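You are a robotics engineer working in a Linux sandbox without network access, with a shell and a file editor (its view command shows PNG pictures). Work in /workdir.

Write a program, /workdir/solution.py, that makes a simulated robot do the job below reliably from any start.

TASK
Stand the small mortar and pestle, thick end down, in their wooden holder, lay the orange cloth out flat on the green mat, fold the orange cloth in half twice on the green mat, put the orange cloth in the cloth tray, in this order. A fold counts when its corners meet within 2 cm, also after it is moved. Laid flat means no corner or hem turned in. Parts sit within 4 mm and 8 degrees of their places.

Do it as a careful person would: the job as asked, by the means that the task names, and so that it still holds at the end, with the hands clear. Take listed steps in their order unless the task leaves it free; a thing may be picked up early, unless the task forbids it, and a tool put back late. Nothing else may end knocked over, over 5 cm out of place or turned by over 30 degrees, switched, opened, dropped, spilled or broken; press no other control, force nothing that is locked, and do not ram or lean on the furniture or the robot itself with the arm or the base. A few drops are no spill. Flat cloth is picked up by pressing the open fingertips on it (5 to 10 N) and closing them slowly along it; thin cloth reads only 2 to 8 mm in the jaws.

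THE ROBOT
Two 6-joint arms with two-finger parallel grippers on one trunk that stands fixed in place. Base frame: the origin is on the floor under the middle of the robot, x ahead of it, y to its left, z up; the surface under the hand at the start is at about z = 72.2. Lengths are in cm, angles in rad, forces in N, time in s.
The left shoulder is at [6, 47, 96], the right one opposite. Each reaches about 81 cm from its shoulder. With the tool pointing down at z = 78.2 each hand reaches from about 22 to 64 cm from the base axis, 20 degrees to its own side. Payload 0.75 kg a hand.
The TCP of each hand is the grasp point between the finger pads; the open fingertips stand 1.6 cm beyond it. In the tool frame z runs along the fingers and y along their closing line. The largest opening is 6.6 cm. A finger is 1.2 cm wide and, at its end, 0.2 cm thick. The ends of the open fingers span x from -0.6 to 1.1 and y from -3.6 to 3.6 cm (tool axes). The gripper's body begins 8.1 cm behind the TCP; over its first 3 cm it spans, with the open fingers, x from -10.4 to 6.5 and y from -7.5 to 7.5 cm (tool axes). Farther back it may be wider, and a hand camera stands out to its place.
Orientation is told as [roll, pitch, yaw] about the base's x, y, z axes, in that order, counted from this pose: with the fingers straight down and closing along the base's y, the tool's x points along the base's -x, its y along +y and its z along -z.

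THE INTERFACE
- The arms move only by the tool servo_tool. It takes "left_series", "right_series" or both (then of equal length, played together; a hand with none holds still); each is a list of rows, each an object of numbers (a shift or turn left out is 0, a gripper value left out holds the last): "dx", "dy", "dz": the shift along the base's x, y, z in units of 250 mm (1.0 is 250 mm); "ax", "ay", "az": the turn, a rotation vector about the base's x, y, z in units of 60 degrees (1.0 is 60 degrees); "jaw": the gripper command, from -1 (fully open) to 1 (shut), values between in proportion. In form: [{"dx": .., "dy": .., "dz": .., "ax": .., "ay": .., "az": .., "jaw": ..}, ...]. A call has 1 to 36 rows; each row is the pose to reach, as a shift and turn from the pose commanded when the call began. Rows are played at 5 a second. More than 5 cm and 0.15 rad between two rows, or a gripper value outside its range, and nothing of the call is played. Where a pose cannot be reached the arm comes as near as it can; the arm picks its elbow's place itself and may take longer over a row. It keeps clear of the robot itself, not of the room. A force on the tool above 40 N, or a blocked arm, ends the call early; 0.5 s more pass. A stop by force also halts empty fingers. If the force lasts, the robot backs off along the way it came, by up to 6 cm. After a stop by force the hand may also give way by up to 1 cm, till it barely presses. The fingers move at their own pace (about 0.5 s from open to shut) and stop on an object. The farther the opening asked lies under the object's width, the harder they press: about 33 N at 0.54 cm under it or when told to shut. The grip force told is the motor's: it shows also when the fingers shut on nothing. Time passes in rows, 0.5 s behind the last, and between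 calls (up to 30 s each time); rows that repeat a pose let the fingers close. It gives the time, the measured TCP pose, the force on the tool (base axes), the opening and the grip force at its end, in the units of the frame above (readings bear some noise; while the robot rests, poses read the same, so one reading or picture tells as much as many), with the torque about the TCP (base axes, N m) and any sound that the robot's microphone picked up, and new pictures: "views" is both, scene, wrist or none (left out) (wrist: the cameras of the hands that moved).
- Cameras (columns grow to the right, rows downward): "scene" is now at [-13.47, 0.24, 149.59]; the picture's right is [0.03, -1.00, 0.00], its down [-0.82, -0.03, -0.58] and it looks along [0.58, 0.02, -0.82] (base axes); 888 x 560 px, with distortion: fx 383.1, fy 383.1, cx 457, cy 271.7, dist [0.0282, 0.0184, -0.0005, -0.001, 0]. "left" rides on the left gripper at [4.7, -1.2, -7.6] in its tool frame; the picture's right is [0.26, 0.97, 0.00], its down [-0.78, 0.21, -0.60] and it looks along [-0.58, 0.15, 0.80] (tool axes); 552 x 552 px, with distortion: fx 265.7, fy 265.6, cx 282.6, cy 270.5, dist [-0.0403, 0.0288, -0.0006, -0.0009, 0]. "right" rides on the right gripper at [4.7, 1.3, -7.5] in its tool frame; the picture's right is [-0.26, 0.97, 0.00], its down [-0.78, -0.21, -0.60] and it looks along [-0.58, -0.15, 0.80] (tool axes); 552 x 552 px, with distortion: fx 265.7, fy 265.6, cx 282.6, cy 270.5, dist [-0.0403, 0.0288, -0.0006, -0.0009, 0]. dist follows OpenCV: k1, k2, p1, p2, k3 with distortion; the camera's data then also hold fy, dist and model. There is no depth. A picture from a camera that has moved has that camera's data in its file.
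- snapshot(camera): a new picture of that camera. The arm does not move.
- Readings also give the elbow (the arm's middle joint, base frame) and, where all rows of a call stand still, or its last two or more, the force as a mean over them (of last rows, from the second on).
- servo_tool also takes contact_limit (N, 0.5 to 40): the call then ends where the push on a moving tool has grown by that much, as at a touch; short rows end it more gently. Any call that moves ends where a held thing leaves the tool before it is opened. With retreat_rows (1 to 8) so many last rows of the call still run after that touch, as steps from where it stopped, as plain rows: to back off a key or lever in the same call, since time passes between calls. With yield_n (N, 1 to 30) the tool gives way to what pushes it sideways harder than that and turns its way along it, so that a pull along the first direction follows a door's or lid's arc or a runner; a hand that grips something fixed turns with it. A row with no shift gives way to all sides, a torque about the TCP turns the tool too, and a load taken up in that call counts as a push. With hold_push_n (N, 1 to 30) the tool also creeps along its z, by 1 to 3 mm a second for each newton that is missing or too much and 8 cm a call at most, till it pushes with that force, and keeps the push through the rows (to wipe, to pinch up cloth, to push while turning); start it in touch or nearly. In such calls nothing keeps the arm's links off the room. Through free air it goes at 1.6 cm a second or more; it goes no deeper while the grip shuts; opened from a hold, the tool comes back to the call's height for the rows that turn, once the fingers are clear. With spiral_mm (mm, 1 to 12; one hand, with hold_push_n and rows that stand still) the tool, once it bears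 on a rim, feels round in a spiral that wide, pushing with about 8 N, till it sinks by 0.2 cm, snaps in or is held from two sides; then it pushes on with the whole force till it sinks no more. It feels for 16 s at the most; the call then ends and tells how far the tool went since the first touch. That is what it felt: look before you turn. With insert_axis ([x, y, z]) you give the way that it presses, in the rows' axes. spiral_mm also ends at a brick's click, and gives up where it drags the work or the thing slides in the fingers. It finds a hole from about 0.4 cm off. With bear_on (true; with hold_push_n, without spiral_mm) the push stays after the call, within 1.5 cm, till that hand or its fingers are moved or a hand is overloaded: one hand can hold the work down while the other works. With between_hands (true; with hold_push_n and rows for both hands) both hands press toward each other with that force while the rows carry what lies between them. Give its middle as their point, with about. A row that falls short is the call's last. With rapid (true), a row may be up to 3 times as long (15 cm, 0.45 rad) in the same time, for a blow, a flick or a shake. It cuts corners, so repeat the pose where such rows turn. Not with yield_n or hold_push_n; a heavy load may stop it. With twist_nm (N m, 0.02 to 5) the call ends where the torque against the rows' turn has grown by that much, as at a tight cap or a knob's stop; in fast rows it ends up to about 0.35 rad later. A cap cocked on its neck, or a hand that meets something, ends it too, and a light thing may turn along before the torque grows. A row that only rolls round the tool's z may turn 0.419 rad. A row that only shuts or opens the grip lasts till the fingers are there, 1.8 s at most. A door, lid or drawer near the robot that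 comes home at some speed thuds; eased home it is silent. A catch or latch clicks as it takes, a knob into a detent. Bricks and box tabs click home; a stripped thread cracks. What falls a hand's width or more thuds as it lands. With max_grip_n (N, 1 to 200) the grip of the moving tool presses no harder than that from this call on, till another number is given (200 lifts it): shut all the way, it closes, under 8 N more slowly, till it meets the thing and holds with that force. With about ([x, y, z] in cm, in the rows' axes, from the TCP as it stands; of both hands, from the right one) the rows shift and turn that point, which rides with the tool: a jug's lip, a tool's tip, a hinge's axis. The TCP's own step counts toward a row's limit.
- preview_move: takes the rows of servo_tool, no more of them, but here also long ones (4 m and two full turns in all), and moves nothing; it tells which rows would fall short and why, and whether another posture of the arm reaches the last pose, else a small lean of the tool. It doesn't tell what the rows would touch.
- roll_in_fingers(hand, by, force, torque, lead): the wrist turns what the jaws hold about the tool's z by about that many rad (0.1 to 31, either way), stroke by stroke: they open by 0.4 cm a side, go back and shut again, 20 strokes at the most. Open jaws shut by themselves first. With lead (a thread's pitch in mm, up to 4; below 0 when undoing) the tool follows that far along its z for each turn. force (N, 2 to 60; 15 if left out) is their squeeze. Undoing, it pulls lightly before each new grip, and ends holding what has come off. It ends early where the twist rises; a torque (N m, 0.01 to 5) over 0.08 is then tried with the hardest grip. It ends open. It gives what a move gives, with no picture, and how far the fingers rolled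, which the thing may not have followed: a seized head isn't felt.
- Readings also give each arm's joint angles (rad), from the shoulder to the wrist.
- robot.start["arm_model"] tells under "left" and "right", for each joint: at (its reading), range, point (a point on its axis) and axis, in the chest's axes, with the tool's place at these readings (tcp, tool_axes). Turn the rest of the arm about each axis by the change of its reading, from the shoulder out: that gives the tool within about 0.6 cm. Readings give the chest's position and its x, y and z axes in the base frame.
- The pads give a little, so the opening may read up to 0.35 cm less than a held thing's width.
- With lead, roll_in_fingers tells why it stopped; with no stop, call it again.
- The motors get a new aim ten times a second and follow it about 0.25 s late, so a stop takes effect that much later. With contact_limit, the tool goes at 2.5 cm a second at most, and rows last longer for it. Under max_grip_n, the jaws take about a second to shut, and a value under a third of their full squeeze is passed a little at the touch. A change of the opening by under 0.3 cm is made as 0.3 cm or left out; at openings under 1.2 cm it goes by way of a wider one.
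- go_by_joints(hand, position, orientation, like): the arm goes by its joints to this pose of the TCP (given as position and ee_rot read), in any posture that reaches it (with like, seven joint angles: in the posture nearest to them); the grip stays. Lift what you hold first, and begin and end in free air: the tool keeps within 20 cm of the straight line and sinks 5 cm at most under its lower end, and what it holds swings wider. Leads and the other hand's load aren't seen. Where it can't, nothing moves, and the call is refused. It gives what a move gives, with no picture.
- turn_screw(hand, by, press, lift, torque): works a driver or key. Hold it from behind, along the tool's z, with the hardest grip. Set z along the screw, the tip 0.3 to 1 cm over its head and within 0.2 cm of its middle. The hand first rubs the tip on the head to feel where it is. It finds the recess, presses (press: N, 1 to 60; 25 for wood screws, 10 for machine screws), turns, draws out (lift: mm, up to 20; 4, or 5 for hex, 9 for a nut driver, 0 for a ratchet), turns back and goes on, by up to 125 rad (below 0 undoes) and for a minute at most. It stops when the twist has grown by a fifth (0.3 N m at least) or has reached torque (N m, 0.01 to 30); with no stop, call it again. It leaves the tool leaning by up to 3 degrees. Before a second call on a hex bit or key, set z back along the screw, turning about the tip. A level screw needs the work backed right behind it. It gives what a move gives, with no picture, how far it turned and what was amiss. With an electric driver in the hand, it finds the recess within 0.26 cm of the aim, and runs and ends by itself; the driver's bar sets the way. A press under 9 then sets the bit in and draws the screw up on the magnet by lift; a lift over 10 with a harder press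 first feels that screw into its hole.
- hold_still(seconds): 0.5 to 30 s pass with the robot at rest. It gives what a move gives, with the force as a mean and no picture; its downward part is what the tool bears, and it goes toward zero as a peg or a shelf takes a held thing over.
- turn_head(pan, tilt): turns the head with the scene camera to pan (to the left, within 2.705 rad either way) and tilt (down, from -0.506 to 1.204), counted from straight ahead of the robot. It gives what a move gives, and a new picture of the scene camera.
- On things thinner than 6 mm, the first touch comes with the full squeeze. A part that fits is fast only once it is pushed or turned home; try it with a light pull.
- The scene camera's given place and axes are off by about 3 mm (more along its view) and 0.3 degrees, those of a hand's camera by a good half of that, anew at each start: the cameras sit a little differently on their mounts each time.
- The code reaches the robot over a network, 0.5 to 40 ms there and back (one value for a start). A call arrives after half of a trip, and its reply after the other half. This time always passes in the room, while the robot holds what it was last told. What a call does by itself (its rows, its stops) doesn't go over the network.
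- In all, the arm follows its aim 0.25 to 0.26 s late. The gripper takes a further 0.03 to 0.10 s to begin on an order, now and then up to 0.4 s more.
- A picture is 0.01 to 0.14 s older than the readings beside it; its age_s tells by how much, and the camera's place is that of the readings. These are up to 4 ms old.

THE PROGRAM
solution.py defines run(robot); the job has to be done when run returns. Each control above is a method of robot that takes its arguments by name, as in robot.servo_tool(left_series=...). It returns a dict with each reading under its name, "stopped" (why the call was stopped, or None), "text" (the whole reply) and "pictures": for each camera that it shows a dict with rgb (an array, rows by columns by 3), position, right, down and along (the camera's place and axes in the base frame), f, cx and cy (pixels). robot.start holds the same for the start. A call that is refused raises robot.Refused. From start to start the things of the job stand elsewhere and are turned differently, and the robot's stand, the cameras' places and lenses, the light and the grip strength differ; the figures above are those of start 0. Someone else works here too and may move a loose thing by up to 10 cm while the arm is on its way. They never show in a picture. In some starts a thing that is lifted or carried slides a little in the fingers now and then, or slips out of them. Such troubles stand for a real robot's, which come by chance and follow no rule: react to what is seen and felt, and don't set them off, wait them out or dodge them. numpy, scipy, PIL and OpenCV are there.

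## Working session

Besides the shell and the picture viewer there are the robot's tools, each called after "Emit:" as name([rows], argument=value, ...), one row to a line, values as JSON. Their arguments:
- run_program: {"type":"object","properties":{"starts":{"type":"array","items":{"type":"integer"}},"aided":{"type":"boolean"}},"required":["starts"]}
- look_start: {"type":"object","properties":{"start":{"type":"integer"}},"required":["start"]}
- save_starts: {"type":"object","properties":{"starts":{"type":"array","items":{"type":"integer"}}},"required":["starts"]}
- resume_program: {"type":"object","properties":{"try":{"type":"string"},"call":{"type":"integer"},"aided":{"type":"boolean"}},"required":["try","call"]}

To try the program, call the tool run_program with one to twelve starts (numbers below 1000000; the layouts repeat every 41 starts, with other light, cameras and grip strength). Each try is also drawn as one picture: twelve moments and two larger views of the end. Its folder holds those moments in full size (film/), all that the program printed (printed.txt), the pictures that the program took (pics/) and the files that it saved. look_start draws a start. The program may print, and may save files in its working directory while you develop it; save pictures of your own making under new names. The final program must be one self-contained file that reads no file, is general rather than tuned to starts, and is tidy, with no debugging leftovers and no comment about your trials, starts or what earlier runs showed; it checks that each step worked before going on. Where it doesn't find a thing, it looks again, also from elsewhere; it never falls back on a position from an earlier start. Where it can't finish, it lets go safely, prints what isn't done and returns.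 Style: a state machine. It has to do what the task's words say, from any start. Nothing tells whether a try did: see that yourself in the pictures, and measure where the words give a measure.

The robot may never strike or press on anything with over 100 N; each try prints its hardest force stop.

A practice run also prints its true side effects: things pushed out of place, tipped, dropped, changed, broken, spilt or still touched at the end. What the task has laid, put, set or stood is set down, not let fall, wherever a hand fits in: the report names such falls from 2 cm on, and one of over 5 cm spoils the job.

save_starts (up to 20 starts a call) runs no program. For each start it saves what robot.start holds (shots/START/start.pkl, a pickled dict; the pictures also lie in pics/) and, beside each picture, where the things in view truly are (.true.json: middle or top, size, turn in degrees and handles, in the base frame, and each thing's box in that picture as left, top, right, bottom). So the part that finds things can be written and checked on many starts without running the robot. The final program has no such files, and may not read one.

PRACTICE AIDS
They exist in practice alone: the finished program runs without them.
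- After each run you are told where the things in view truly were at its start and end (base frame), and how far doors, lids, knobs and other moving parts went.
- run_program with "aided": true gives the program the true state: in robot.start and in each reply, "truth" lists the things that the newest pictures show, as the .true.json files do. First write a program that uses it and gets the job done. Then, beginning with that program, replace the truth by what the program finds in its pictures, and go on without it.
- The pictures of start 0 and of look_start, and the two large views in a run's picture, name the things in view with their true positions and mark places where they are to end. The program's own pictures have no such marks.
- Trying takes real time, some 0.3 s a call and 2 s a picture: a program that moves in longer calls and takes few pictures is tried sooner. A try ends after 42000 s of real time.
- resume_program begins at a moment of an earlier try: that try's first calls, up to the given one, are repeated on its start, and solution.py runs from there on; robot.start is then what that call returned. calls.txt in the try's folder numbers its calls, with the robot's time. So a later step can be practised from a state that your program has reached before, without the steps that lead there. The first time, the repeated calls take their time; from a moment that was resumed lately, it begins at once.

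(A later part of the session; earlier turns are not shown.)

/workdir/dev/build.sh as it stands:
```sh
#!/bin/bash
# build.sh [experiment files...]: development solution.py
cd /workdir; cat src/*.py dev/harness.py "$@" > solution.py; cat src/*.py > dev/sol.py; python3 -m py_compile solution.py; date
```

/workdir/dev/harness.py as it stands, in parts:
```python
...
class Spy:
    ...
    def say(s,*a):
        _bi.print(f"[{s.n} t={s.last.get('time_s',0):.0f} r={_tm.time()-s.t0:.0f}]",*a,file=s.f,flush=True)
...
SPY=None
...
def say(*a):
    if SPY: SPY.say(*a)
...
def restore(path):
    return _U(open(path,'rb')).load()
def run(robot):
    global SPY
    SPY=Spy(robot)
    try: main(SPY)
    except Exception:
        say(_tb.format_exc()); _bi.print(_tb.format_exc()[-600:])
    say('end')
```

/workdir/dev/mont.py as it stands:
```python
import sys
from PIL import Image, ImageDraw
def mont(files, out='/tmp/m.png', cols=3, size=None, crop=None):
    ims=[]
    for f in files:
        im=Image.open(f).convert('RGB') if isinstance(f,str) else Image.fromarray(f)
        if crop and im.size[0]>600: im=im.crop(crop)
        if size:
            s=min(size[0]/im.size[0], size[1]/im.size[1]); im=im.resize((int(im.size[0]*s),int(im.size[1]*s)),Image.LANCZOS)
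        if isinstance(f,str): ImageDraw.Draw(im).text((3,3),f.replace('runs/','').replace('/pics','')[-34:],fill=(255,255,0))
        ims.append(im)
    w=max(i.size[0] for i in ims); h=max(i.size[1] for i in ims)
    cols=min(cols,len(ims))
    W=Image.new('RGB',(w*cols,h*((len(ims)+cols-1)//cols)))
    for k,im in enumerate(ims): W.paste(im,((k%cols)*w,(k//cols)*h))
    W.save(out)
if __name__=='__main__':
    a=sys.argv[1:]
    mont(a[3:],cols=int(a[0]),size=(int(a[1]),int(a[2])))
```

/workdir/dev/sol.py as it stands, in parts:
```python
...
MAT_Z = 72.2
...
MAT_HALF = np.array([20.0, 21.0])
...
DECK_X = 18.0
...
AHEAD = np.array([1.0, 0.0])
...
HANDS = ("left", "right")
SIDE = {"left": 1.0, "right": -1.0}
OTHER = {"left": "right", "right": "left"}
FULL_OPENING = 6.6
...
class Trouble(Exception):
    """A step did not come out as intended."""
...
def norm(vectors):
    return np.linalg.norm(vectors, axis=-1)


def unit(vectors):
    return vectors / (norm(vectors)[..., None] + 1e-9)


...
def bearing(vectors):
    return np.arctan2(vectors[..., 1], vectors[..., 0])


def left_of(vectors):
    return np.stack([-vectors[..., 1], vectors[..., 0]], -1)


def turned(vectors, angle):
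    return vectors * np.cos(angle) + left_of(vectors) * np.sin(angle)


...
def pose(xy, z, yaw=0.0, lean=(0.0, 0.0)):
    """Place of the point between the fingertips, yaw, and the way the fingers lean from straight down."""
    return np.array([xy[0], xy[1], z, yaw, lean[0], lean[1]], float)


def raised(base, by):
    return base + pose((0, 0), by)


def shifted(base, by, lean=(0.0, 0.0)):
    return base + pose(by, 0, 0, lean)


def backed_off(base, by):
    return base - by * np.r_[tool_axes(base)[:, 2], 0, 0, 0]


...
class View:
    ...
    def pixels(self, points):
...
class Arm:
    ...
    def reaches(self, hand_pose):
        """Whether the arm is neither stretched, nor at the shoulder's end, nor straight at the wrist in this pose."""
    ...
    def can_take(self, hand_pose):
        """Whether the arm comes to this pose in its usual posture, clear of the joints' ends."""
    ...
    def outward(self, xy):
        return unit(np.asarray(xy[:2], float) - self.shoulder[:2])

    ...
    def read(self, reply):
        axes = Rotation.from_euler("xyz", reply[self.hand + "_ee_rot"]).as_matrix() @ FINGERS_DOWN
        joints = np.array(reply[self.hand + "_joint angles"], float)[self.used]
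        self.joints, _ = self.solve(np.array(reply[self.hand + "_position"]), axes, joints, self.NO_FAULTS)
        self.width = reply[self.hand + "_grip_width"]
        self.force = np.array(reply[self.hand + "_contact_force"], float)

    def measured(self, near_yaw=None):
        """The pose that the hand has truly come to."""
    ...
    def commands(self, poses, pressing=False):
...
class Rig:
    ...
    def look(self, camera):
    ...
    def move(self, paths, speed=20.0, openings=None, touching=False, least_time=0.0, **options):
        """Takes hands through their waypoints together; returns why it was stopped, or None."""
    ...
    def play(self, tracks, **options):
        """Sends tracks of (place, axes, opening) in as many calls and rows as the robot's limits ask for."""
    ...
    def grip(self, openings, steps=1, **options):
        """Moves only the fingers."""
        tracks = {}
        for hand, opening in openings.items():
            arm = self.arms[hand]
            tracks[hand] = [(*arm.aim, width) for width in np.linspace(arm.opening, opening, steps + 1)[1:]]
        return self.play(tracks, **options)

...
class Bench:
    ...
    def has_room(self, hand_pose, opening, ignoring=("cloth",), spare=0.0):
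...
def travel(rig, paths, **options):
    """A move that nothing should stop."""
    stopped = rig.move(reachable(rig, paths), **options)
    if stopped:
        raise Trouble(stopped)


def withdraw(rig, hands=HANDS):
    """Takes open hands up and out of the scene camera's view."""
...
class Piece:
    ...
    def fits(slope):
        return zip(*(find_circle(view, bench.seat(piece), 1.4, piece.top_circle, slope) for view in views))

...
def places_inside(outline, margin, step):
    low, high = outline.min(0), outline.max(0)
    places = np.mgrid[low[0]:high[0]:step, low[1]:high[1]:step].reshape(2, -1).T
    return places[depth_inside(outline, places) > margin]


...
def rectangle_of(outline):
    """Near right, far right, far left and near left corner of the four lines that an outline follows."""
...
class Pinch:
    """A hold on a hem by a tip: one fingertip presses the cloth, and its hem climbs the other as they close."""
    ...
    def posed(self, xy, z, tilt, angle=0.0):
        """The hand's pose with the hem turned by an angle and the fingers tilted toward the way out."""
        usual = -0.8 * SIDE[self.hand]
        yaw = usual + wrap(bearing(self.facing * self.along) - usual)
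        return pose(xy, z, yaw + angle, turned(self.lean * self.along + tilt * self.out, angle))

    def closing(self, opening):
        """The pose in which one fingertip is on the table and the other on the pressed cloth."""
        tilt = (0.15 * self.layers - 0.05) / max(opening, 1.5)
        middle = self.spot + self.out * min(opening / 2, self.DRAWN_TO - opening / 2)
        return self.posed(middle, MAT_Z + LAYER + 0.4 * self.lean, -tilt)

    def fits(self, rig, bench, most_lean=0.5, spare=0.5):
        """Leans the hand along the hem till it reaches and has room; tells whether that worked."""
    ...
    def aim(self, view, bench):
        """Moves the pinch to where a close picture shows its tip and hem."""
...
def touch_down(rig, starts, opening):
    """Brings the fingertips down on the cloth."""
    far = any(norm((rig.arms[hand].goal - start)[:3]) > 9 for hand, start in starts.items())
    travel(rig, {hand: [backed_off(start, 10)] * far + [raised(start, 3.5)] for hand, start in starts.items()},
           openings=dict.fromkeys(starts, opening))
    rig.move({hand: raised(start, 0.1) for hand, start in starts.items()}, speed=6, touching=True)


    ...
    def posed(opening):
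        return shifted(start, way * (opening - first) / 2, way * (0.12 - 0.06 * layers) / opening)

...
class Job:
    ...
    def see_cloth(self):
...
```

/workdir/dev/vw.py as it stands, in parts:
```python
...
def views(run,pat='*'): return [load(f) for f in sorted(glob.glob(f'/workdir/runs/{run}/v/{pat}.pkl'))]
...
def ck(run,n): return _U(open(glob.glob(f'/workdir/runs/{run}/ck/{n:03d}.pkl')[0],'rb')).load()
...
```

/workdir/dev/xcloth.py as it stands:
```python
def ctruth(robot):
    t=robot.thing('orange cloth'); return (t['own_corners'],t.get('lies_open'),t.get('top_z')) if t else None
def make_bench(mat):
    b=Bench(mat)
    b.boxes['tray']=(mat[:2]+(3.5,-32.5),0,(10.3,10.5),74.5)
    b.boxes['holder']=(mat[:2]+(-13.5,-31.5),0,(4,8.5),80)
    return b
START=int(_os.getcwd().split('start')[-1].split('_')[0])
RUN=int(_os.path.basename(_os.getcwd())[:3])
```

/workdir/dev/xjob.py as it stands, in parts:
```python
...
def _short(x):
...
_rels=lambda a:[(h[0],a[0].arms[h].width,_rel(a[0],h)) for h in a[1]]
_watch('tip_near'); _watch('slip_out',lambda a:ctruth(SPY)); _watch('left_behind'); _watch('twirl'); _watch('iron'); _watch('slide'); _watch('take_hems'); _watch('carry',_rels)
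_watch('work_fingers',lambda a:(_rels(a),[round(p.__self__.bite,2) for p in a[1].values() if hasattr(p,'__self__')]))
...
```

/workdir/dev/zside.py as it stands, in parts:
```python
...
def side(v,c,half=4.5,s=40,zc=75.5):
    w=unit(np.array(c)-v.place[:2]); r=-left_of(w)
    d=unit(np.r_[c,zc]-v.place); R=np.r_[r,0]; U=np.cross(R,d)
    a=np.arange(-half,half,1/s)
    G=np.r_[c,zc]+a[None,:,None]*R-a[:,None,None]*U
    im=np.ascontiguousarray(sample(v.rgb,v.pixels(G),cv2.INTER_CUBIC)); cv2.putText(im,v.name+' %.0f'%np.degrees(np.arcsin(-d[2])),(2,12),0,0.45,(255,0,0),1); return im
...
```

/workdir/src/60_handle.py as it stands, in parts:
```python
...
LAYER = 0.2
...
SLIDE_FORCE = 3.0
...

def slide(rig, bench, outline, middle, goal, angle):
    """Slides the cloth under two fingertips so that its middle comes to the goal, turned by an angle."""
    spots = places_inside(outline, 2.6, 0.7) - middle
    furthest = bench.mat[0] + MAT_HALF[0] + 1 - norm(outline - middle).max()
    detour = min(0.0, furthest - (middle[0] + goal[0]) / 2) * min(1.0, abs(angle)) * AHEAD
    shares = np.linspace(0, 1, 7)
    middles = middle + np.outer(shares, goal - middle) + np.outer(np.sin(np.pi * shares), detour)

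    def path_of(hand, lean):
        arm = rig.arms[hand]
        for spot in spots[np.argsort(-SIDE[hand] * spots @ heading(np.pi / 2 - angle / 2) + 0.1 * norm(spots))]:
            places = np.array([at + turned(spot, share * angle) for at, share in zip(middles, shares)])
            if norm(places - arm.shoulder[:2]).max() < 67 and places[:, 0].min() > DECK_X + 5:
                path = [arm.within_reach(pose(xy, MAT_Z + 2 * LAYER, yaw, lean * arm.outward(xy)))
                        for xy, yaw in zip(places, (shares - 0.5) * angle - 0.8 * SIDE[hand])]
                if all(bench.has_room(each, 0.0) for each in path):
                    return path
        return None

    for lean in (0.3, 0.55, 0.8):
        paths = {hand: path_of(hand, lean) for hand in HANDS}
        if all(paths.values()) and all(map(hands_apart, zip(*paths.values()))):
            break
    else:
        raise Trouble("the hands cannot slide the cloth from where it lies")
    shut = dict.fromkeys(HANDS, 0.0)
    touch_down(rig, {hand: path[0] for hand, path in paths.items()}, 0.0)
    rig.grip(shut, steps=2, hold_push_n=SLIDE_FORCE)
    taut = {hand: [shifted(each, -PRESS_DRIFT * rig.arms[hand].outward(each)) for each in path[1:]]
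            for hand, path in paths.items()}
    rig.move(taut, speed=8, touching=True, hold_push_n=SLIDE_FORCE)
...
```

```bash
cd /workdir; cat dev/e25.py; cat dev/tips.py; sed -n 1,60p dev/vw.py
```

```text
def main(robot):
    job,_=restore(sorted(_gl.glob(f'/workdir/runs/058_start{START}/ck/*.pkl'))[-1]); job.smoothed=[]; job.line_up=lambda *a:0
    for k in range(2):
        job.see_cloth(); job.smooth()
    job.see_cloth(); tucks_of(job.outline,job.shade)
# tips.py cols size half run:pat.. : crops round the fingertips, upright
from vw import *
cols,size,half=map(int,sys.argv[1:4]); ims=[]
for v in [v for a in sys.argv[4:] for v in views(*a.split(':'))]:
    if v.tool is None: ims.append(shown(v)); continue
    im=v.rgb.copy(); t=thing(v,'orange cloth')
    if t:
        for i,u in enumerate(v.pixels(t['own_corners'])): cv2.circle(im,pt(u),3,[(255,0,0),(0,0,255),(255,255,255),(255,0,255)][i],1)
    c=v.pixels(v.tool[0]+v.tool[1]@FINGERTIP)
    im=np.ascontiguousarray(cv2.getRectSubPix(im,(2*half,int(1.6*half)),tuple(map(float,c)))[::-1,::-1]); cv2.putText(im,v.name,(2,12),0,0.4,(255,255,0),1); ims.append(im)
mont(ims,cols=cols,size=(size,int(size*0.8)))
import sys,pickle,glob,os
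sys.path.insert(0,'/workdir/dev')
from sol import *
import sol
from mont import mont
np.set_printoptions(precision=2, suppress=True, linewidth=200)
def load(f):
    d=pickle.load(open(f,'rb')); v=View.__new__(View); v.__dict__.update(d)
    v.rgb=np.ascontiguousarray(cv2.imdecode(d['rgb'],1)[...,::-1]); v.name=f.split('runs/')[-1].replace('/v/',' ').replace('.pkl','').replace('start','s'); return v
def views(run,pat='*'): return [load(f) for f in sorted(glob.glob(f'/workdir/runs/{run}/v/{pat}.pkl'))]
def thing(v,name): return next((t for t in (v.truth or []) if name in t['name']),None)
def pt(u): return tuple(int(round(float(a))) for a in np.clip(u,-5000,5000))
def shown(v,im=None,mark=True):
    im=v.rgb.copy() if im is None else im
    t=thing(v,'orange cloth')
    if t and mark:
        for i,u in enumerate(v.pixels(t['own_corners'])): cv2.circle(im,pt(u),2 if v.tool is None else 4,[(255,0,0),(0,0,255),(255,255,255),(255,0,255)][i],1)
    if v.tool is None:
        c=v.pixels([40,0,84]); r=v.focal[0]*0.42
        im=cv2.getRectSubPix(im,(int(2*r),int(2*r)),tuple(map(float,c))); im=cv2.resize(im,(552,552),interpolation=cv2.INTER_CUBIC)
    cv2.putText(im,v.name,(4,540),0,0.7,(255,255,0),2); return im
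class _U(pickle.Unpickler):
    def persistent_load(s,k): return None if k=='SPY' else getattr(sol,k)
def ck(run,n): return _U(open(glob.glob(f'/workdir/runs/{run}/ck/{n:03d}.pkl')[0],'rb')).load()
if __name__=='__main__':
    cols,size=int(sys.argv[1]),int(sys.argv[2])
    vs=[v for a in sys.argv[3:] for v in views(*a.split(':'))]
    mont([shown(v) for v in vs],cols=cols,size=(size,size))
```

```bash
cd /workdir; cat > dev/xscoop.py <<'E'
def resumed(run='064'):
    job,_=restore(sorted(_gl.glob(f'/workdir/runs/{run}_start{START}/ck/*.pkl'))[-1]); return job
def step_fingers(rig,hand,pose_at,openings,force,watch):
    arm=rig.arms[hand]
    for i,o in enumerate(openings):
        n=4 if i==0 else 2
        aims=arm.commands([pose_at(o)]*n,pressing=True)
        rig.play({hand:[(*a,o) for a in aims]},hold_push_n=force,bear_on=True)
        arm.goal=pose_at(o); rig.look(watch); m=arm.measured(); d=(np.array(ctruth(SPY)[0])-m[:3]); d=d[norm(d)<8]
        say('step',round(o,2),arm.width,_short(m[:3]),_short(arm.force),_short(d))
def observe(rig,xy):
    travel(rig,{'left':[pose(xy+(0,9),84,-1.57,(0,-0.6)),pose(xy+(0,5.5),75,-1.57,(0,-0.8))]})
E
cat > dev/e26.py <<'E'
def main(robot):
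    job=resumed(); rig,bench=job.rig,job.bench
    c=rectangle_of(job.see_cloth()); along=unit(c[0]-c[3])
    p=Pinch('right',c[3],along,-left_of(along),2,1.5); say(p.fits(rig,bench),p.lean)
    hover=backed_off(p.closing(p.opening),7); travel(rig,{'right':[raised(hover,5),hover]})
    p.aim(rig.look('right'),bench)
    touch_down(rig,{'right':p.closing(p.opening)},p.opening)
    observe(rig,p.tip+(1,0)); rig.look('left')
    step_fingers(rig,'right',p.closing,np.r_[np.arange(3.3,0.3,-0.4),0],5.0,'left')
    for h in (1,2.5,5):
        rig.move({'right':raised(p.closing(0.0),h)},speed=8); rig.look('left'); say(rig.arms['right'].width)
E
dev/build.sh dev/xcloth.py dev/xjob.py dev/xscoop.py dev/e26.py
```

```text
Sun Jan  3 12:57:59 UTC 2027
```

Emit:
resume_program(try="064_start46", call=236, aided=true)

```text
start 46: the program ran to its end; ended at 348 s after 31 calls; force stops 0; side effects: mc cloth is still touched; picture: runs/065_start46/film.png
truly, at the start (base frame, cm): small cream mortar middle [25.4, 21.0, 73.7], turned -96.0 degrees; small cream pestle middle [25.1, 28.3, 75.5], turned -97.0 degrees; orange cloth middle [40.5, 25.7, 73.9], its own corners [[45.3, 21.0, 72.3], [36.0, 20.7, 72.1], [41.4, 18.0, 77.3], [47.0, 36.7, 72.1]], 27% lying open; green mat top [36.5, -7.0, 72.2], turned -90.0 degrees; cloth tray top [40.0, -39.5, 72.4], turned -90.0 degrees
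truly, at the end (base frame, cm): small cream mortar middle [22.6, -34.6, 74.5], turned -93.0 degrees; small cream pestle middle [22.5, -43.7, 76.3], turned -95.0 degrees; orange cloth middle [42.9, -1.7, 73.2], its own corners [[58.9, 4.8, 72.5], [58.4, 4.4, 73.4], [29.9, 6.2, 78.7], [29.7, 5.5, 78.3]], 48% lying open; leaflet middle [71.1, -4.0, 85.3], turned 90.0 degrees; wooden mortar holder middle [22.6, -38.8, 73.7], turned -90.0 degrees; cloth tray middle [40.0, -39.5, 73.2], turned -90.0 degrees
```

```bash
cd /workdir; cut -c1-200 runs/065*/log.txt; cat > dev/side.py <<'E'
# side.py cols run:pat : crops round the other hand's fingertips, upright
from vw import *
ims=[]
for v in [v for a in sys.argv[2:] for v in views(*a.split(':'))]:
    h='right' if 'left' in v.name else 'left'; p=v.hands[h][0][:3].copy(); p[2]=min(p[2],74)+0.8
    c=v.pixels(p); u=v.pixels(p+(0,0,1))-c; M=cv2.getRotationMatrix2D(tuple(map(float,c)),float(np.degrees(np.arctan2(u[0],-u[1]))),2.2); M[:,2]+=np.array([170,110])-c
    im=cv2.warpAffine(v.rgb,M,(340,220),flags=cv2.INTER_CUBIC); im=(255*(im/255.)**0.7).astype(np.uint8); cv2.putText(im,v.name+' w%.2f'%v.hands[h][1],(2,12),0,0.45,(255,255,0),1); ims.append(im)
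mont(ims,cols=int(sys.argv[1]))
E
cd dev; python3 side.py 5 '065*:*left'
```

```text
[1 t=324 r=1] LOOK 506 [[31.94, 15.82, 32.44, 15.68], [-0.49, 0.04, -0.14, -1.27]] ([[60.6, 3.9, 72.5], [59.9, 3.5, 73.3], [29.1, 4.8, 73.5], [29.4, 4.8, 73.4]], 0.51, 74.0)
[1 t=324 r=1] True 0.019999999999999796
[3 t=328 r=5]   tip_near   [29.26, 5.75] -> [29.2, 5.29] 
[9 t=336 r=25] step 3.3 3.3 [30.18, 3.67, 72.46] [-3.9, -8.6, 3.1] [-0.68, 1.83, 0.84, -0.48, 1.83, 0.74]
[11 t=337 r=29] step 2.9 2.91 [30.34, 3.85, 72.44] [-0.3, -0.9, 5.0] [-0.84, 1.95, 0.76, -0.64, 1.95, 0.66]
[13 t=338 r=33] step 2.5 2.55 [30.25, 3.92, 72.43] [0.4, 0.2, 12.2] [-1.05, 1.88, 0.87, -0.85, 1.88, 0.77]
[15 t=339 r=36] step 2.1 1.95 [30.05, 3.95, 72.43] [4.6, 7.8, 8.6] [-1.35, 1.95, 0.67, -1.15, 1.95, 0.57]
[17 t=340 r=41] step 1.7 1.55 [29.98, 4.02, 72.45] [0.4, 2.5, 8.6] [-1.28, 2.08, 0.65, -1.18, 2.08, 0.55]
[19 t=341 r=46] step 1.3 1.23 [30.05, 4.22, 72.44] [2.1, 6.1, 9.1] [-1.45, 1.98, 0.56, -1.25, 1.98, 0.46]
[21 t=342 r=51] step 0.9 0.97 [30.07, 4.43, 72.51] [2.0, 7.5, 8.8] [-1.67, 1.87, 0.69, -1.37, 1.77, 0.49]
[22 t=343 r=54] STOPPED stopped in row 2 (right hand): the held thing left the tool; the commanded pose is now the measured one
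[23 t=343 r=54] step 0.5 0.48 [30.18, 4.42, 72.56] [-3.3, -7.9, 0.0] [-0.98, 2.18, 1.14, -0.98, 1.48, 0.74]
[25 t=344 r=58] step 0.0 0.22 [30.39, 4.56, 72.54] [2.4, 8.4, 3.0] [-0.49, 2.24, 1.26, -0.69, 1.54, 0.86]
[27 t=345 r=63] 0.22
[29 t=346 r=67] 0.22
[31 t=348 r=72] 0.22
[31 t=348 r=72] end
```

View /tmp/m.png

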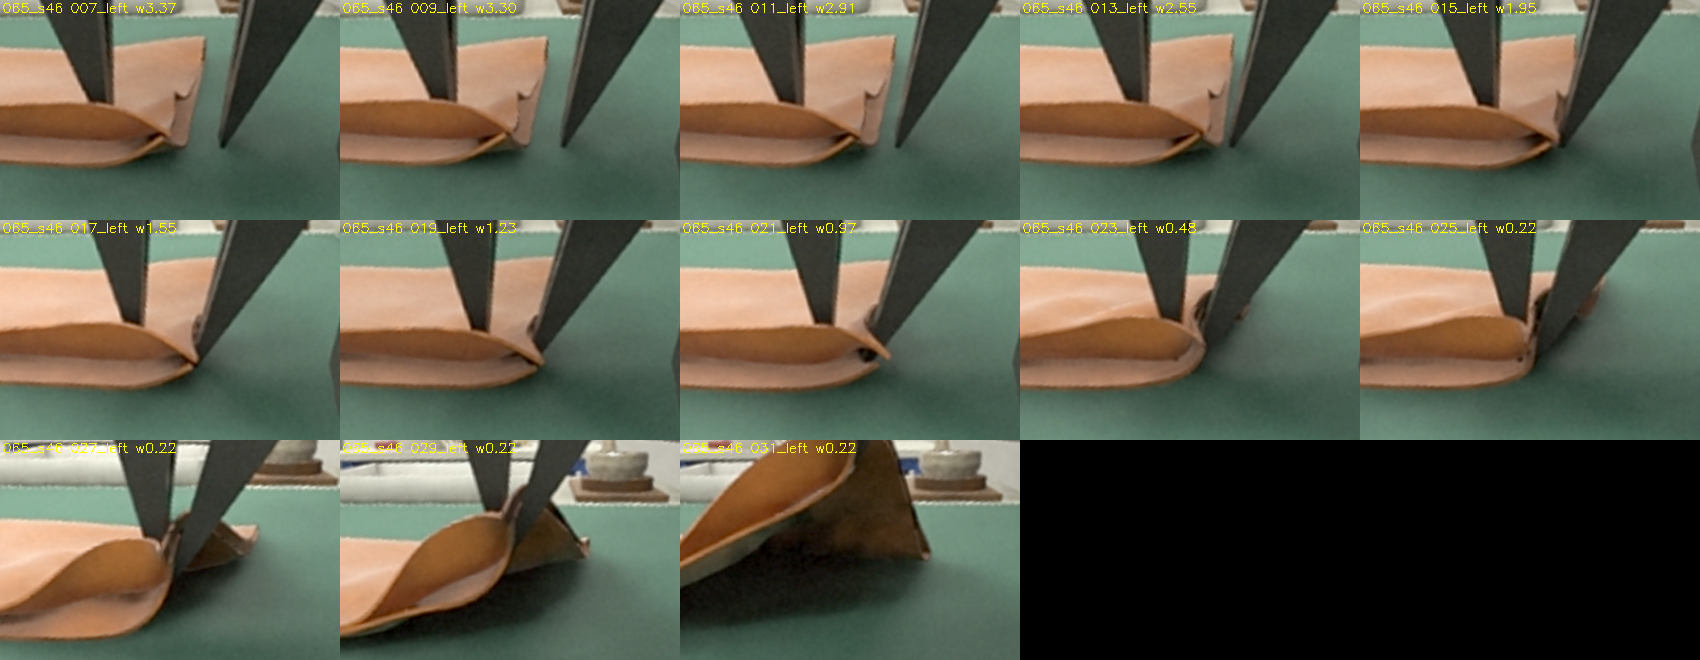

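```bash
cd /workdir; cat src/*.py > dev/sol.py; sed -i "s/return None if k=='SPY' else/return None if k in('SPY','NOTHING') else/" dev/vw.py; cd dev; cat > t1.py <<'E'
from vw import *
job,_=ck('064_start46',230); rig,b=job.rig,job.bench
print(rig.arms['left'].limits)
for y,facing,leans in ((9,1,(0.05,0.2,0.35)),(14,1,(0.05,0.2,0.35)),(19,1,(0.05,0.2)),(2,-1,(0.28,0.45,.6)),(6,-1,(0.28,0.45,.6))):
  for lean in leans:
    row=[]
    for x in (38,41,44,47,50):
        p=Pinch('left',np.array([x,y+2.]),np.array([0,-1.]),np.array([-1.,0]),1,2); p.lean=lean; p.facing=facing
        ts=[t for t in np.arange(-0.3,1.1,0.05) if rig.arms['left'].can_take(p.posed((x,y),74,t))]
        row.append(round(max(ts),2) if ts else None)
    print(y,facing,lean,*row)
E
python3 t1.py
```

```text
[[-3.05  3.05]
 [-1.82  1.22]
 [ 0.03  3.11]
 [-3.05  3.05]
 [-1.83  2.2 ]
 [-3.05  3.05]]
9 1 0.05 0.6 0.45 0.3 0.15 0.05
9 1 0.2 0.7 0.55 0.45 0.3 0.15
9 1 0.35 0.75 0.65 0.5 0.4 0.25
14 1 0.05 0.75 0.65 0.5 0.35 0.2
14 1 0.2 0.8 0.7 0.55 0.45 0.3
14 1 0.35 0.85 0.75 0.65 0.5 0.4
19 1 0.05 0.9 0.75 0.65 0.5 0.35
19 1 0.2 0.95 0.8 0.7 0.55 0.4
2 -1 0.28 0.5 0.35 0.25 0.1 -0.05
2 -1 0.45 0.6 0.5 0.35 0.2 0.1
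2 -1 0.6 0.65 0.55 0.4 0.3 0.15
6 -1 0.28 0.65 0.5 0.4 0.25 0.1
6 -1 0.45 0.7 0.6 0.45 0.35 0.2
6 -1 0.6 0.75 0.65 0.5 0.4 0.25
```

```bash
cd /workdir/dev; cat > flat.py <<'E'
# flat.py run.. : truth at nearly flat looks (corner deficits, heights) and what followed
import sys,re,glob,numpy as np,itertools
def deficits(c,side=31.3):
    c=np.array(c); z=c[:,0]+1j*c[:,1]; best=None
    for s in (1,-1):
        q=np.array([1,1j*s,-1,-1j*s])*side/2**.5
        for k in itertools.combinations(range(4),3):
            k=list(k); r=np.sum((z[k]-z[k].mean())*np.conj(q[k]-q[k].mean())); r/=abs(r); p=(q-q[k].mean())*r+z[k].mean(); e=abs(p-z)
            if best is None or e[k].sum()<best[0]: best=e[k].sum(),e
    return best[1]
if __name__=='__main__':
  for d in [d for a in sys.argv[1:] for d in sorted(glob.glob('/workdir/runs/'+a))]:
    out=''
    for l in open(d+'/log.txt'):
        m=re.match(r'\[(\d+).*LOOK (\d+) .*\((\[\[.*\]\]), ([\d.]+), ([\d.]+)\)',l)
        if m and int(m[2])>830:
            c=np.array(eval(m[3])); e=deficits(c); i=np.argmax(e+c[:,2]*0.5); w=c[i,:2]-c[:,:2].mean(0)
            out+=f" [{m[1]}: c{i}{'NF'[int(w[0]>0)]}{'RL'[int(w[1]>0)]} in{e[i]:.1f} h{c[i,2]-72.3:.1f} o{m[4][1:]}]"
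        m=re.search(r'checkpoint (smooth|spread|draw_out|fold_once)',l)
        if m and out: out+=' '+m[1]
        if ' iron ' in l and 'fold_once' not in out: out+=' i'
    if out: print(d.split('/')[-1],out)
E
python3 flat.py '064*'
```

```text
064_start43  [210: c3NL in4.5 h0.1 o.99] smooth [216: c3NL in4.7 h0.1 o.0] i i [226: c3NL in4.4 h0.1 o.99] smooth [232: c3NL in4.3 h0.0 o.0] [238: c3NL in4.6 h0.0 o.0] i i [248: c3NL in4.3 h0.1 o.0] spread [254: c2FR in0.6 h0.6 o.0] [260: c2FR in0.4 h0.9 o.0] fold_once [266: c2FR in0.7 h0.9 o.99]
064_start44  [218: c1FL in1.1 h1.1 o.98] [224: c1FL in1.0 h1.5 o.99] fold_once [230: c1FL in1.2 h1.4 o.99]
064_start46  [191: c3FL in1.0 h1.2 o.0] [197: c3FL in1.1 h1.3 o.0] fold_once [203: c3FL in1.2 h1.2 o.98]
064_start50  [226: c3FR in5.4 h1.0 o.89] smooth i i i i i i i [252: c3FR in3.3 h1.0 o.94] smooth [258: c1NL in1.0 h1.5 o.98] i [264: c3FR in0.6 h0.9 o.98] fold_once [270: c3FR in0.7 h0.9 o.97]
064_start51  [257: c3FR in3.2 h0.0 o.93] smooth [263: c1NL in1.9 h0.0 o.98] i [269: c3FR in1.2 h0.3 o.97] fold_once [275: c3FR in2.1 h0.2 o.94]
064_start56  [218: c3FR in4.4 h0.0 o.0] smooth i [224: c3FR in4.3 h0.0 o.98] smooth [230: c3FR in5.2 h0.0 o.98] [236: c3FR in4.3 h0.0 o.99] i i [247: c3FR in4.0 h0.0 o.0] spread [260: c3NR in3.4 h1.5 o.99] smooth i i [270: c3NR in2.3 h2.0 o.0] smooth [276: c3NR in2.9 h2.0 o.0] i [282: c3NR in2.3 h2.0 o.99] spread [288: c3FR in2.9 h2.3 o.0] spread [301: c3NR in3.9 h0.0 o.99] smooth i i [311: c3NR in3.9 h0.0 o.99] smooth [317: c3NR in3.2 h0.0 o.98] i i [328: c3NR in3.7 h0.0 o.98] spread [334: c3NR in3.5 h0.0 o.99] spread
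064_start60  [215: c2FL in0.4 h0.2 o.0] fold_once
```

```bash
cd /workdir; cp src/60_handle.py dev/old_60_v3.py; cp src/80_job.py dev/old_80_v3.py; python3 - <<'E'
s=open('/workdir/src/60_handle.py').read()
s=s[:s.index('def slide(')]+'''def slide(rig, bench, outline, middle, goal, angle):
    """Slides the cloth under one hand's open fingertips so that its middle comes to the goal, turned by an angle."""
    spots = places_inside(outline, FULL_OPENING / 2 + 1.2, 1.0) - middle
    reach = norm(outline - middle).max()
    halfway = (middle[0] + goal[0]) / 2
    detour = (np.clip(halfway, DECK_X + reach, bench.mat[0] + MAT_HALF[0] + 4 - reach) - halfway) * min(1.0, abs(angle))
    shares = np.linspace(0, 1, 9)
    middles = middle + np.outer(shares, goal - middle) + np.outer(np.sin(np.pi * shares), detour * AHEAD)
    hands = sorted(HANDS, key=lambda hand: -SIDE[hand] * (middle + goal)[1])
    for spot, hand in product(spots[np.argsort(norm(spots))], hands):
        arm = rig.arms[hand]
        path = [pose(at + turned(spot, share * angle), MAT_Z + 2 * LAYER, (share - 0.5) * angle + bearing(arm.outward(middle)))
                for at, share in zip(middles, shares)]
        if all(arm.reaches(shifted(each, arm.outward(each))) and bench.has_room(each, FULL_OPENING) for each in path):
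            withdraw(rig, [OTHER[hand]])
            touch_down(rig, {hand: path[0]}, FULL_OPENING)
            rig.grip({hand: FULL_OPENING}, steps=3, hold_push_n=SLIDE_FORCE)
            rig.move({hand: path}, speed=8, touching=True, hold_push_n=SLIDE_FORCE)
            return
    raise Trouble("the hands cannot slide the cloth from where it lies")


'''
open('/workdir/src/60_handle.py','w').write(s)
E
sed -i "s/ _watch('twirl');//" dev/xjob.py
cat > dev/e27.py <<'E'
def main(robot):
    job=resumed('064' if START>40 else '058'); rig,bench=job.rig,job.bench
    moves=[((34,-3),-1.57),((44,-2),1.57)] if START==46 else [((43,5),0.1),((42,6),1.57),((42,6),-3.0)]
    for g,a in moves:
        c=rectangle_of(job.see_cloth())
        slide(rig,bench,job.outline,c.mean(0),np.array(g,float),a)
    job.see_cloth()
E
dev/build.sh dev/xcloth.py dev/xjob.py dev/xscoop.py dev/e27.py
```

```text
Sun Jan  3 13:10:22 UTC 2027
```

Emit:
resume_program(try="064_start46", call=236, aided=true)

```text
start 46: the program ran to its end; ended at 351 s after 13 calls; force stops 0; side effects: none; picture: runs/066_start46/film.png
truly, at the start (base frame, cm): small cream mortar middle [25.4, 21.0, 73.7], turned -96.0 degrees; small cream pestle middle [25.1, 28.3, 75.5], turned -97.0 degrees; orange cloth middle [40.5, 25.7, 73.9], its own corners [[45.3, 21.0, 72.3], [36.0, 20.7, 72.1], [41.4, 18.0, 77.3], [47.0, 36.7, 72.1]], 27% lying open; green mat top [36.5, -7.0, 72.2], turned -90.0 degrees; cloth tray top [40.0, -39.5, 72.4], turned -90.0 degrees
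truly, at the end (base frame, cm): small cream mortar middle [22.6, -34.6, 74.5], turned -93.0 degrees; small cream pestle middle [22.5, -43.7, 76.3], turned -95.0 degrees; orange cloth middle [42.5, -1.9, 72.4], its own corners [[58.0, 6.2, 72.5], [57.3, 5.7, 73.4], [26.7, 4.2, 73.6], [27.0, 4.2, 73.4]], 51% lying open; green mat top [36.5, -7.0, 72.2], turned -90.0 degrees; cloth tray top [40.0, -39.5, 72.4], turned -90.0 degrees; wooden mortar holder middle [22.6, -38.8, 73.7], turned -90.0 degrees; cloth tray middle [40.0, -39.5, 73.2], turned -90.0 degrees
```

Emit:
resume_program(try="058_start0", call=266, aided=true)

```text
start 0: the program ran to its end; ended at 429 s after 20 calls; force stops 0; side effects: none; picture: runs/067_start0/film.png
truly, at the start (base frame, cm): small cream mortar middle [32.1, 36.3, 73.7], turned 0.0 degrees; small cream pestle middle [24.6, 53.8, 75.5], turned 50.0 degrees; orange cloth middle [47.8, 42.5, 74.2], its own corners [[53.9, 39.0, 72.4], [45.2, 35.8, 72.1], [47.1, 39.7, 79.6], [51.4, 54.2, 72.1]], 23% lying open; green mat top [41.5, 8.0, 72.2], turned -90.0 degrees; cloth tray top [45.0, -24.5, 72.4], turned -90.0 degrees; wooden mortar holder middle [28.0, -23.5, 73.7], turned -90.0 degrees; cloth tray middle [45.0, -24.5, 73.2], turned -90.0 degrees
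truly, at the end (base frame, cm): small cream mortar middle [28.2, -19.4, 74.5], turned 0.0 degrees; small cream pestle middle [28.2, -28.5, 76.3], turned 51.0 degrees; orange cloth middle [41.1, 6.5, 72.9], its own corners [[57.9, -4.3, 72.3], [40.7, 21.5, 72.3], [25.9, 15.8, 72.6], [34.5, -5.5, 74.5]], 58% lying open; green mat top [41.5, 8.0, 72.2], turned -90.0 degrees; cloth tray top [45.0, -24.5, 72.4], turned -90.0 degrees; wooden mortar holder middle [28.2, -23.7, 73.7], turned -90.0 degrees; cloth tray middle [45.0, -24.5, 73.2], turned -90.0 degrees
```

```bash
cd /workdir; cut -c1-200 runs/06[67]*/log.txt; cd dev; FROM=0 python3 top.py 5 7 '066*' '067*'
```

```text
[1 t=324 r=1] LOOK 507 [[32.06, 15.82, 32.32, 15.71], [-0.64, 0.07, -0.25, -1.11]] ([[60.6, 3.9, 72.5], [59.9, 3.5, 73.3], [29.1, 4.8, 73.5], [29.4, 4.8, 73.4]], 0.51, 74.0)
[5 t=333 r=26]   slide   <381> [45.36, -2.75] [34.0, -3.0] -1.57 -> None 
[7 t=337 r=32] LOOK 488 [[16.01, 31.65, 15.81, 30.3], [-0.48, -0.2, -0.87, -0.13]] ([[45.3, -17.0, 72.8], [44.7, -16.4, 73.5], [39.0, 13.7, 73.5], [39.1, 13.5, 73.3]], 0.5, 74.0)
[11 t=347 r=53]   slide   <374> [35.85, -2.64] [44.0, -2.0] 1.57 -> None 
[13 t=351 r=59] LOOK 498 [[31.69, 15.66, 31.95, 15.74], [-0.59, -0.01, -0.3, -1.18]] ([[58.0, 6.2, 72.5], [57.3, 5.7, 73.4], [26.7, 4.2, 73.6], [27.0, 4.2, 73.4]], 0.51, 74.0)
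[13 t=351 r=59] end
[1 t=386 r=1] LOOK 978 [[31.35, 31.22, 31.17, 31.87], [-1.31, -1.3, -0.3, -0.57]] ([[55.4, 20.1, 72.5], [24.1, 16.7, 72.3], [27.6, -14.2, 72.3], [56.5, -9.7, 74.5]], 1.0, 74.5)
[5 t=394 r=14]   slide   <497> [42.05, 2.94] [43.0, 5.0] 0.1 -> None 
[7 t=398 r=20] LOOK 959 [[30.86, 31.09, 31.33, 30.78], [-0.29, -1.22, -0.43, -0.47]] ([[55.3, 21.2, 72.5], [24.2, 16.6, 72.3], [28.5, -13.6, 72.3], [56.7, -8.4, 74.5]], 0.98, 74.5)
[11 t=408 r=41]   slide   <493> [42.32, 3.78] [42.0, 6.0] 1.57 -> None 
[13 t=411 r=48] LOOK 669 [[27.47, 22.24, 29.57, 24.76], [-1.43, -0.37, -1.37, -0.9]] ([[48.0, 23.3, 72.3], [24.0, 3.3, 72.3], [38.3, -13.5, 72.3], [58.0, 7.6, 74.5]], 0.69, 75.4)
[18 t=424 r=89]   slide   <417> [43.02, 5.16] [42.0, 6.0] -3.0 -> None 
[20 t=429 r=96] LOOK 553 [[25.93, 30.08, 18.07, 26.82], [-0.47, -4.54, -0.65, -1.77]] ([[57.9, -4.3, 72.3], [40.7, 21.5, 72.3], [25.9, 15.8, 72.6], [34.5, -5.5, 74.5]], 0.58, 75.7)
[20 t=429 r=96] end
```

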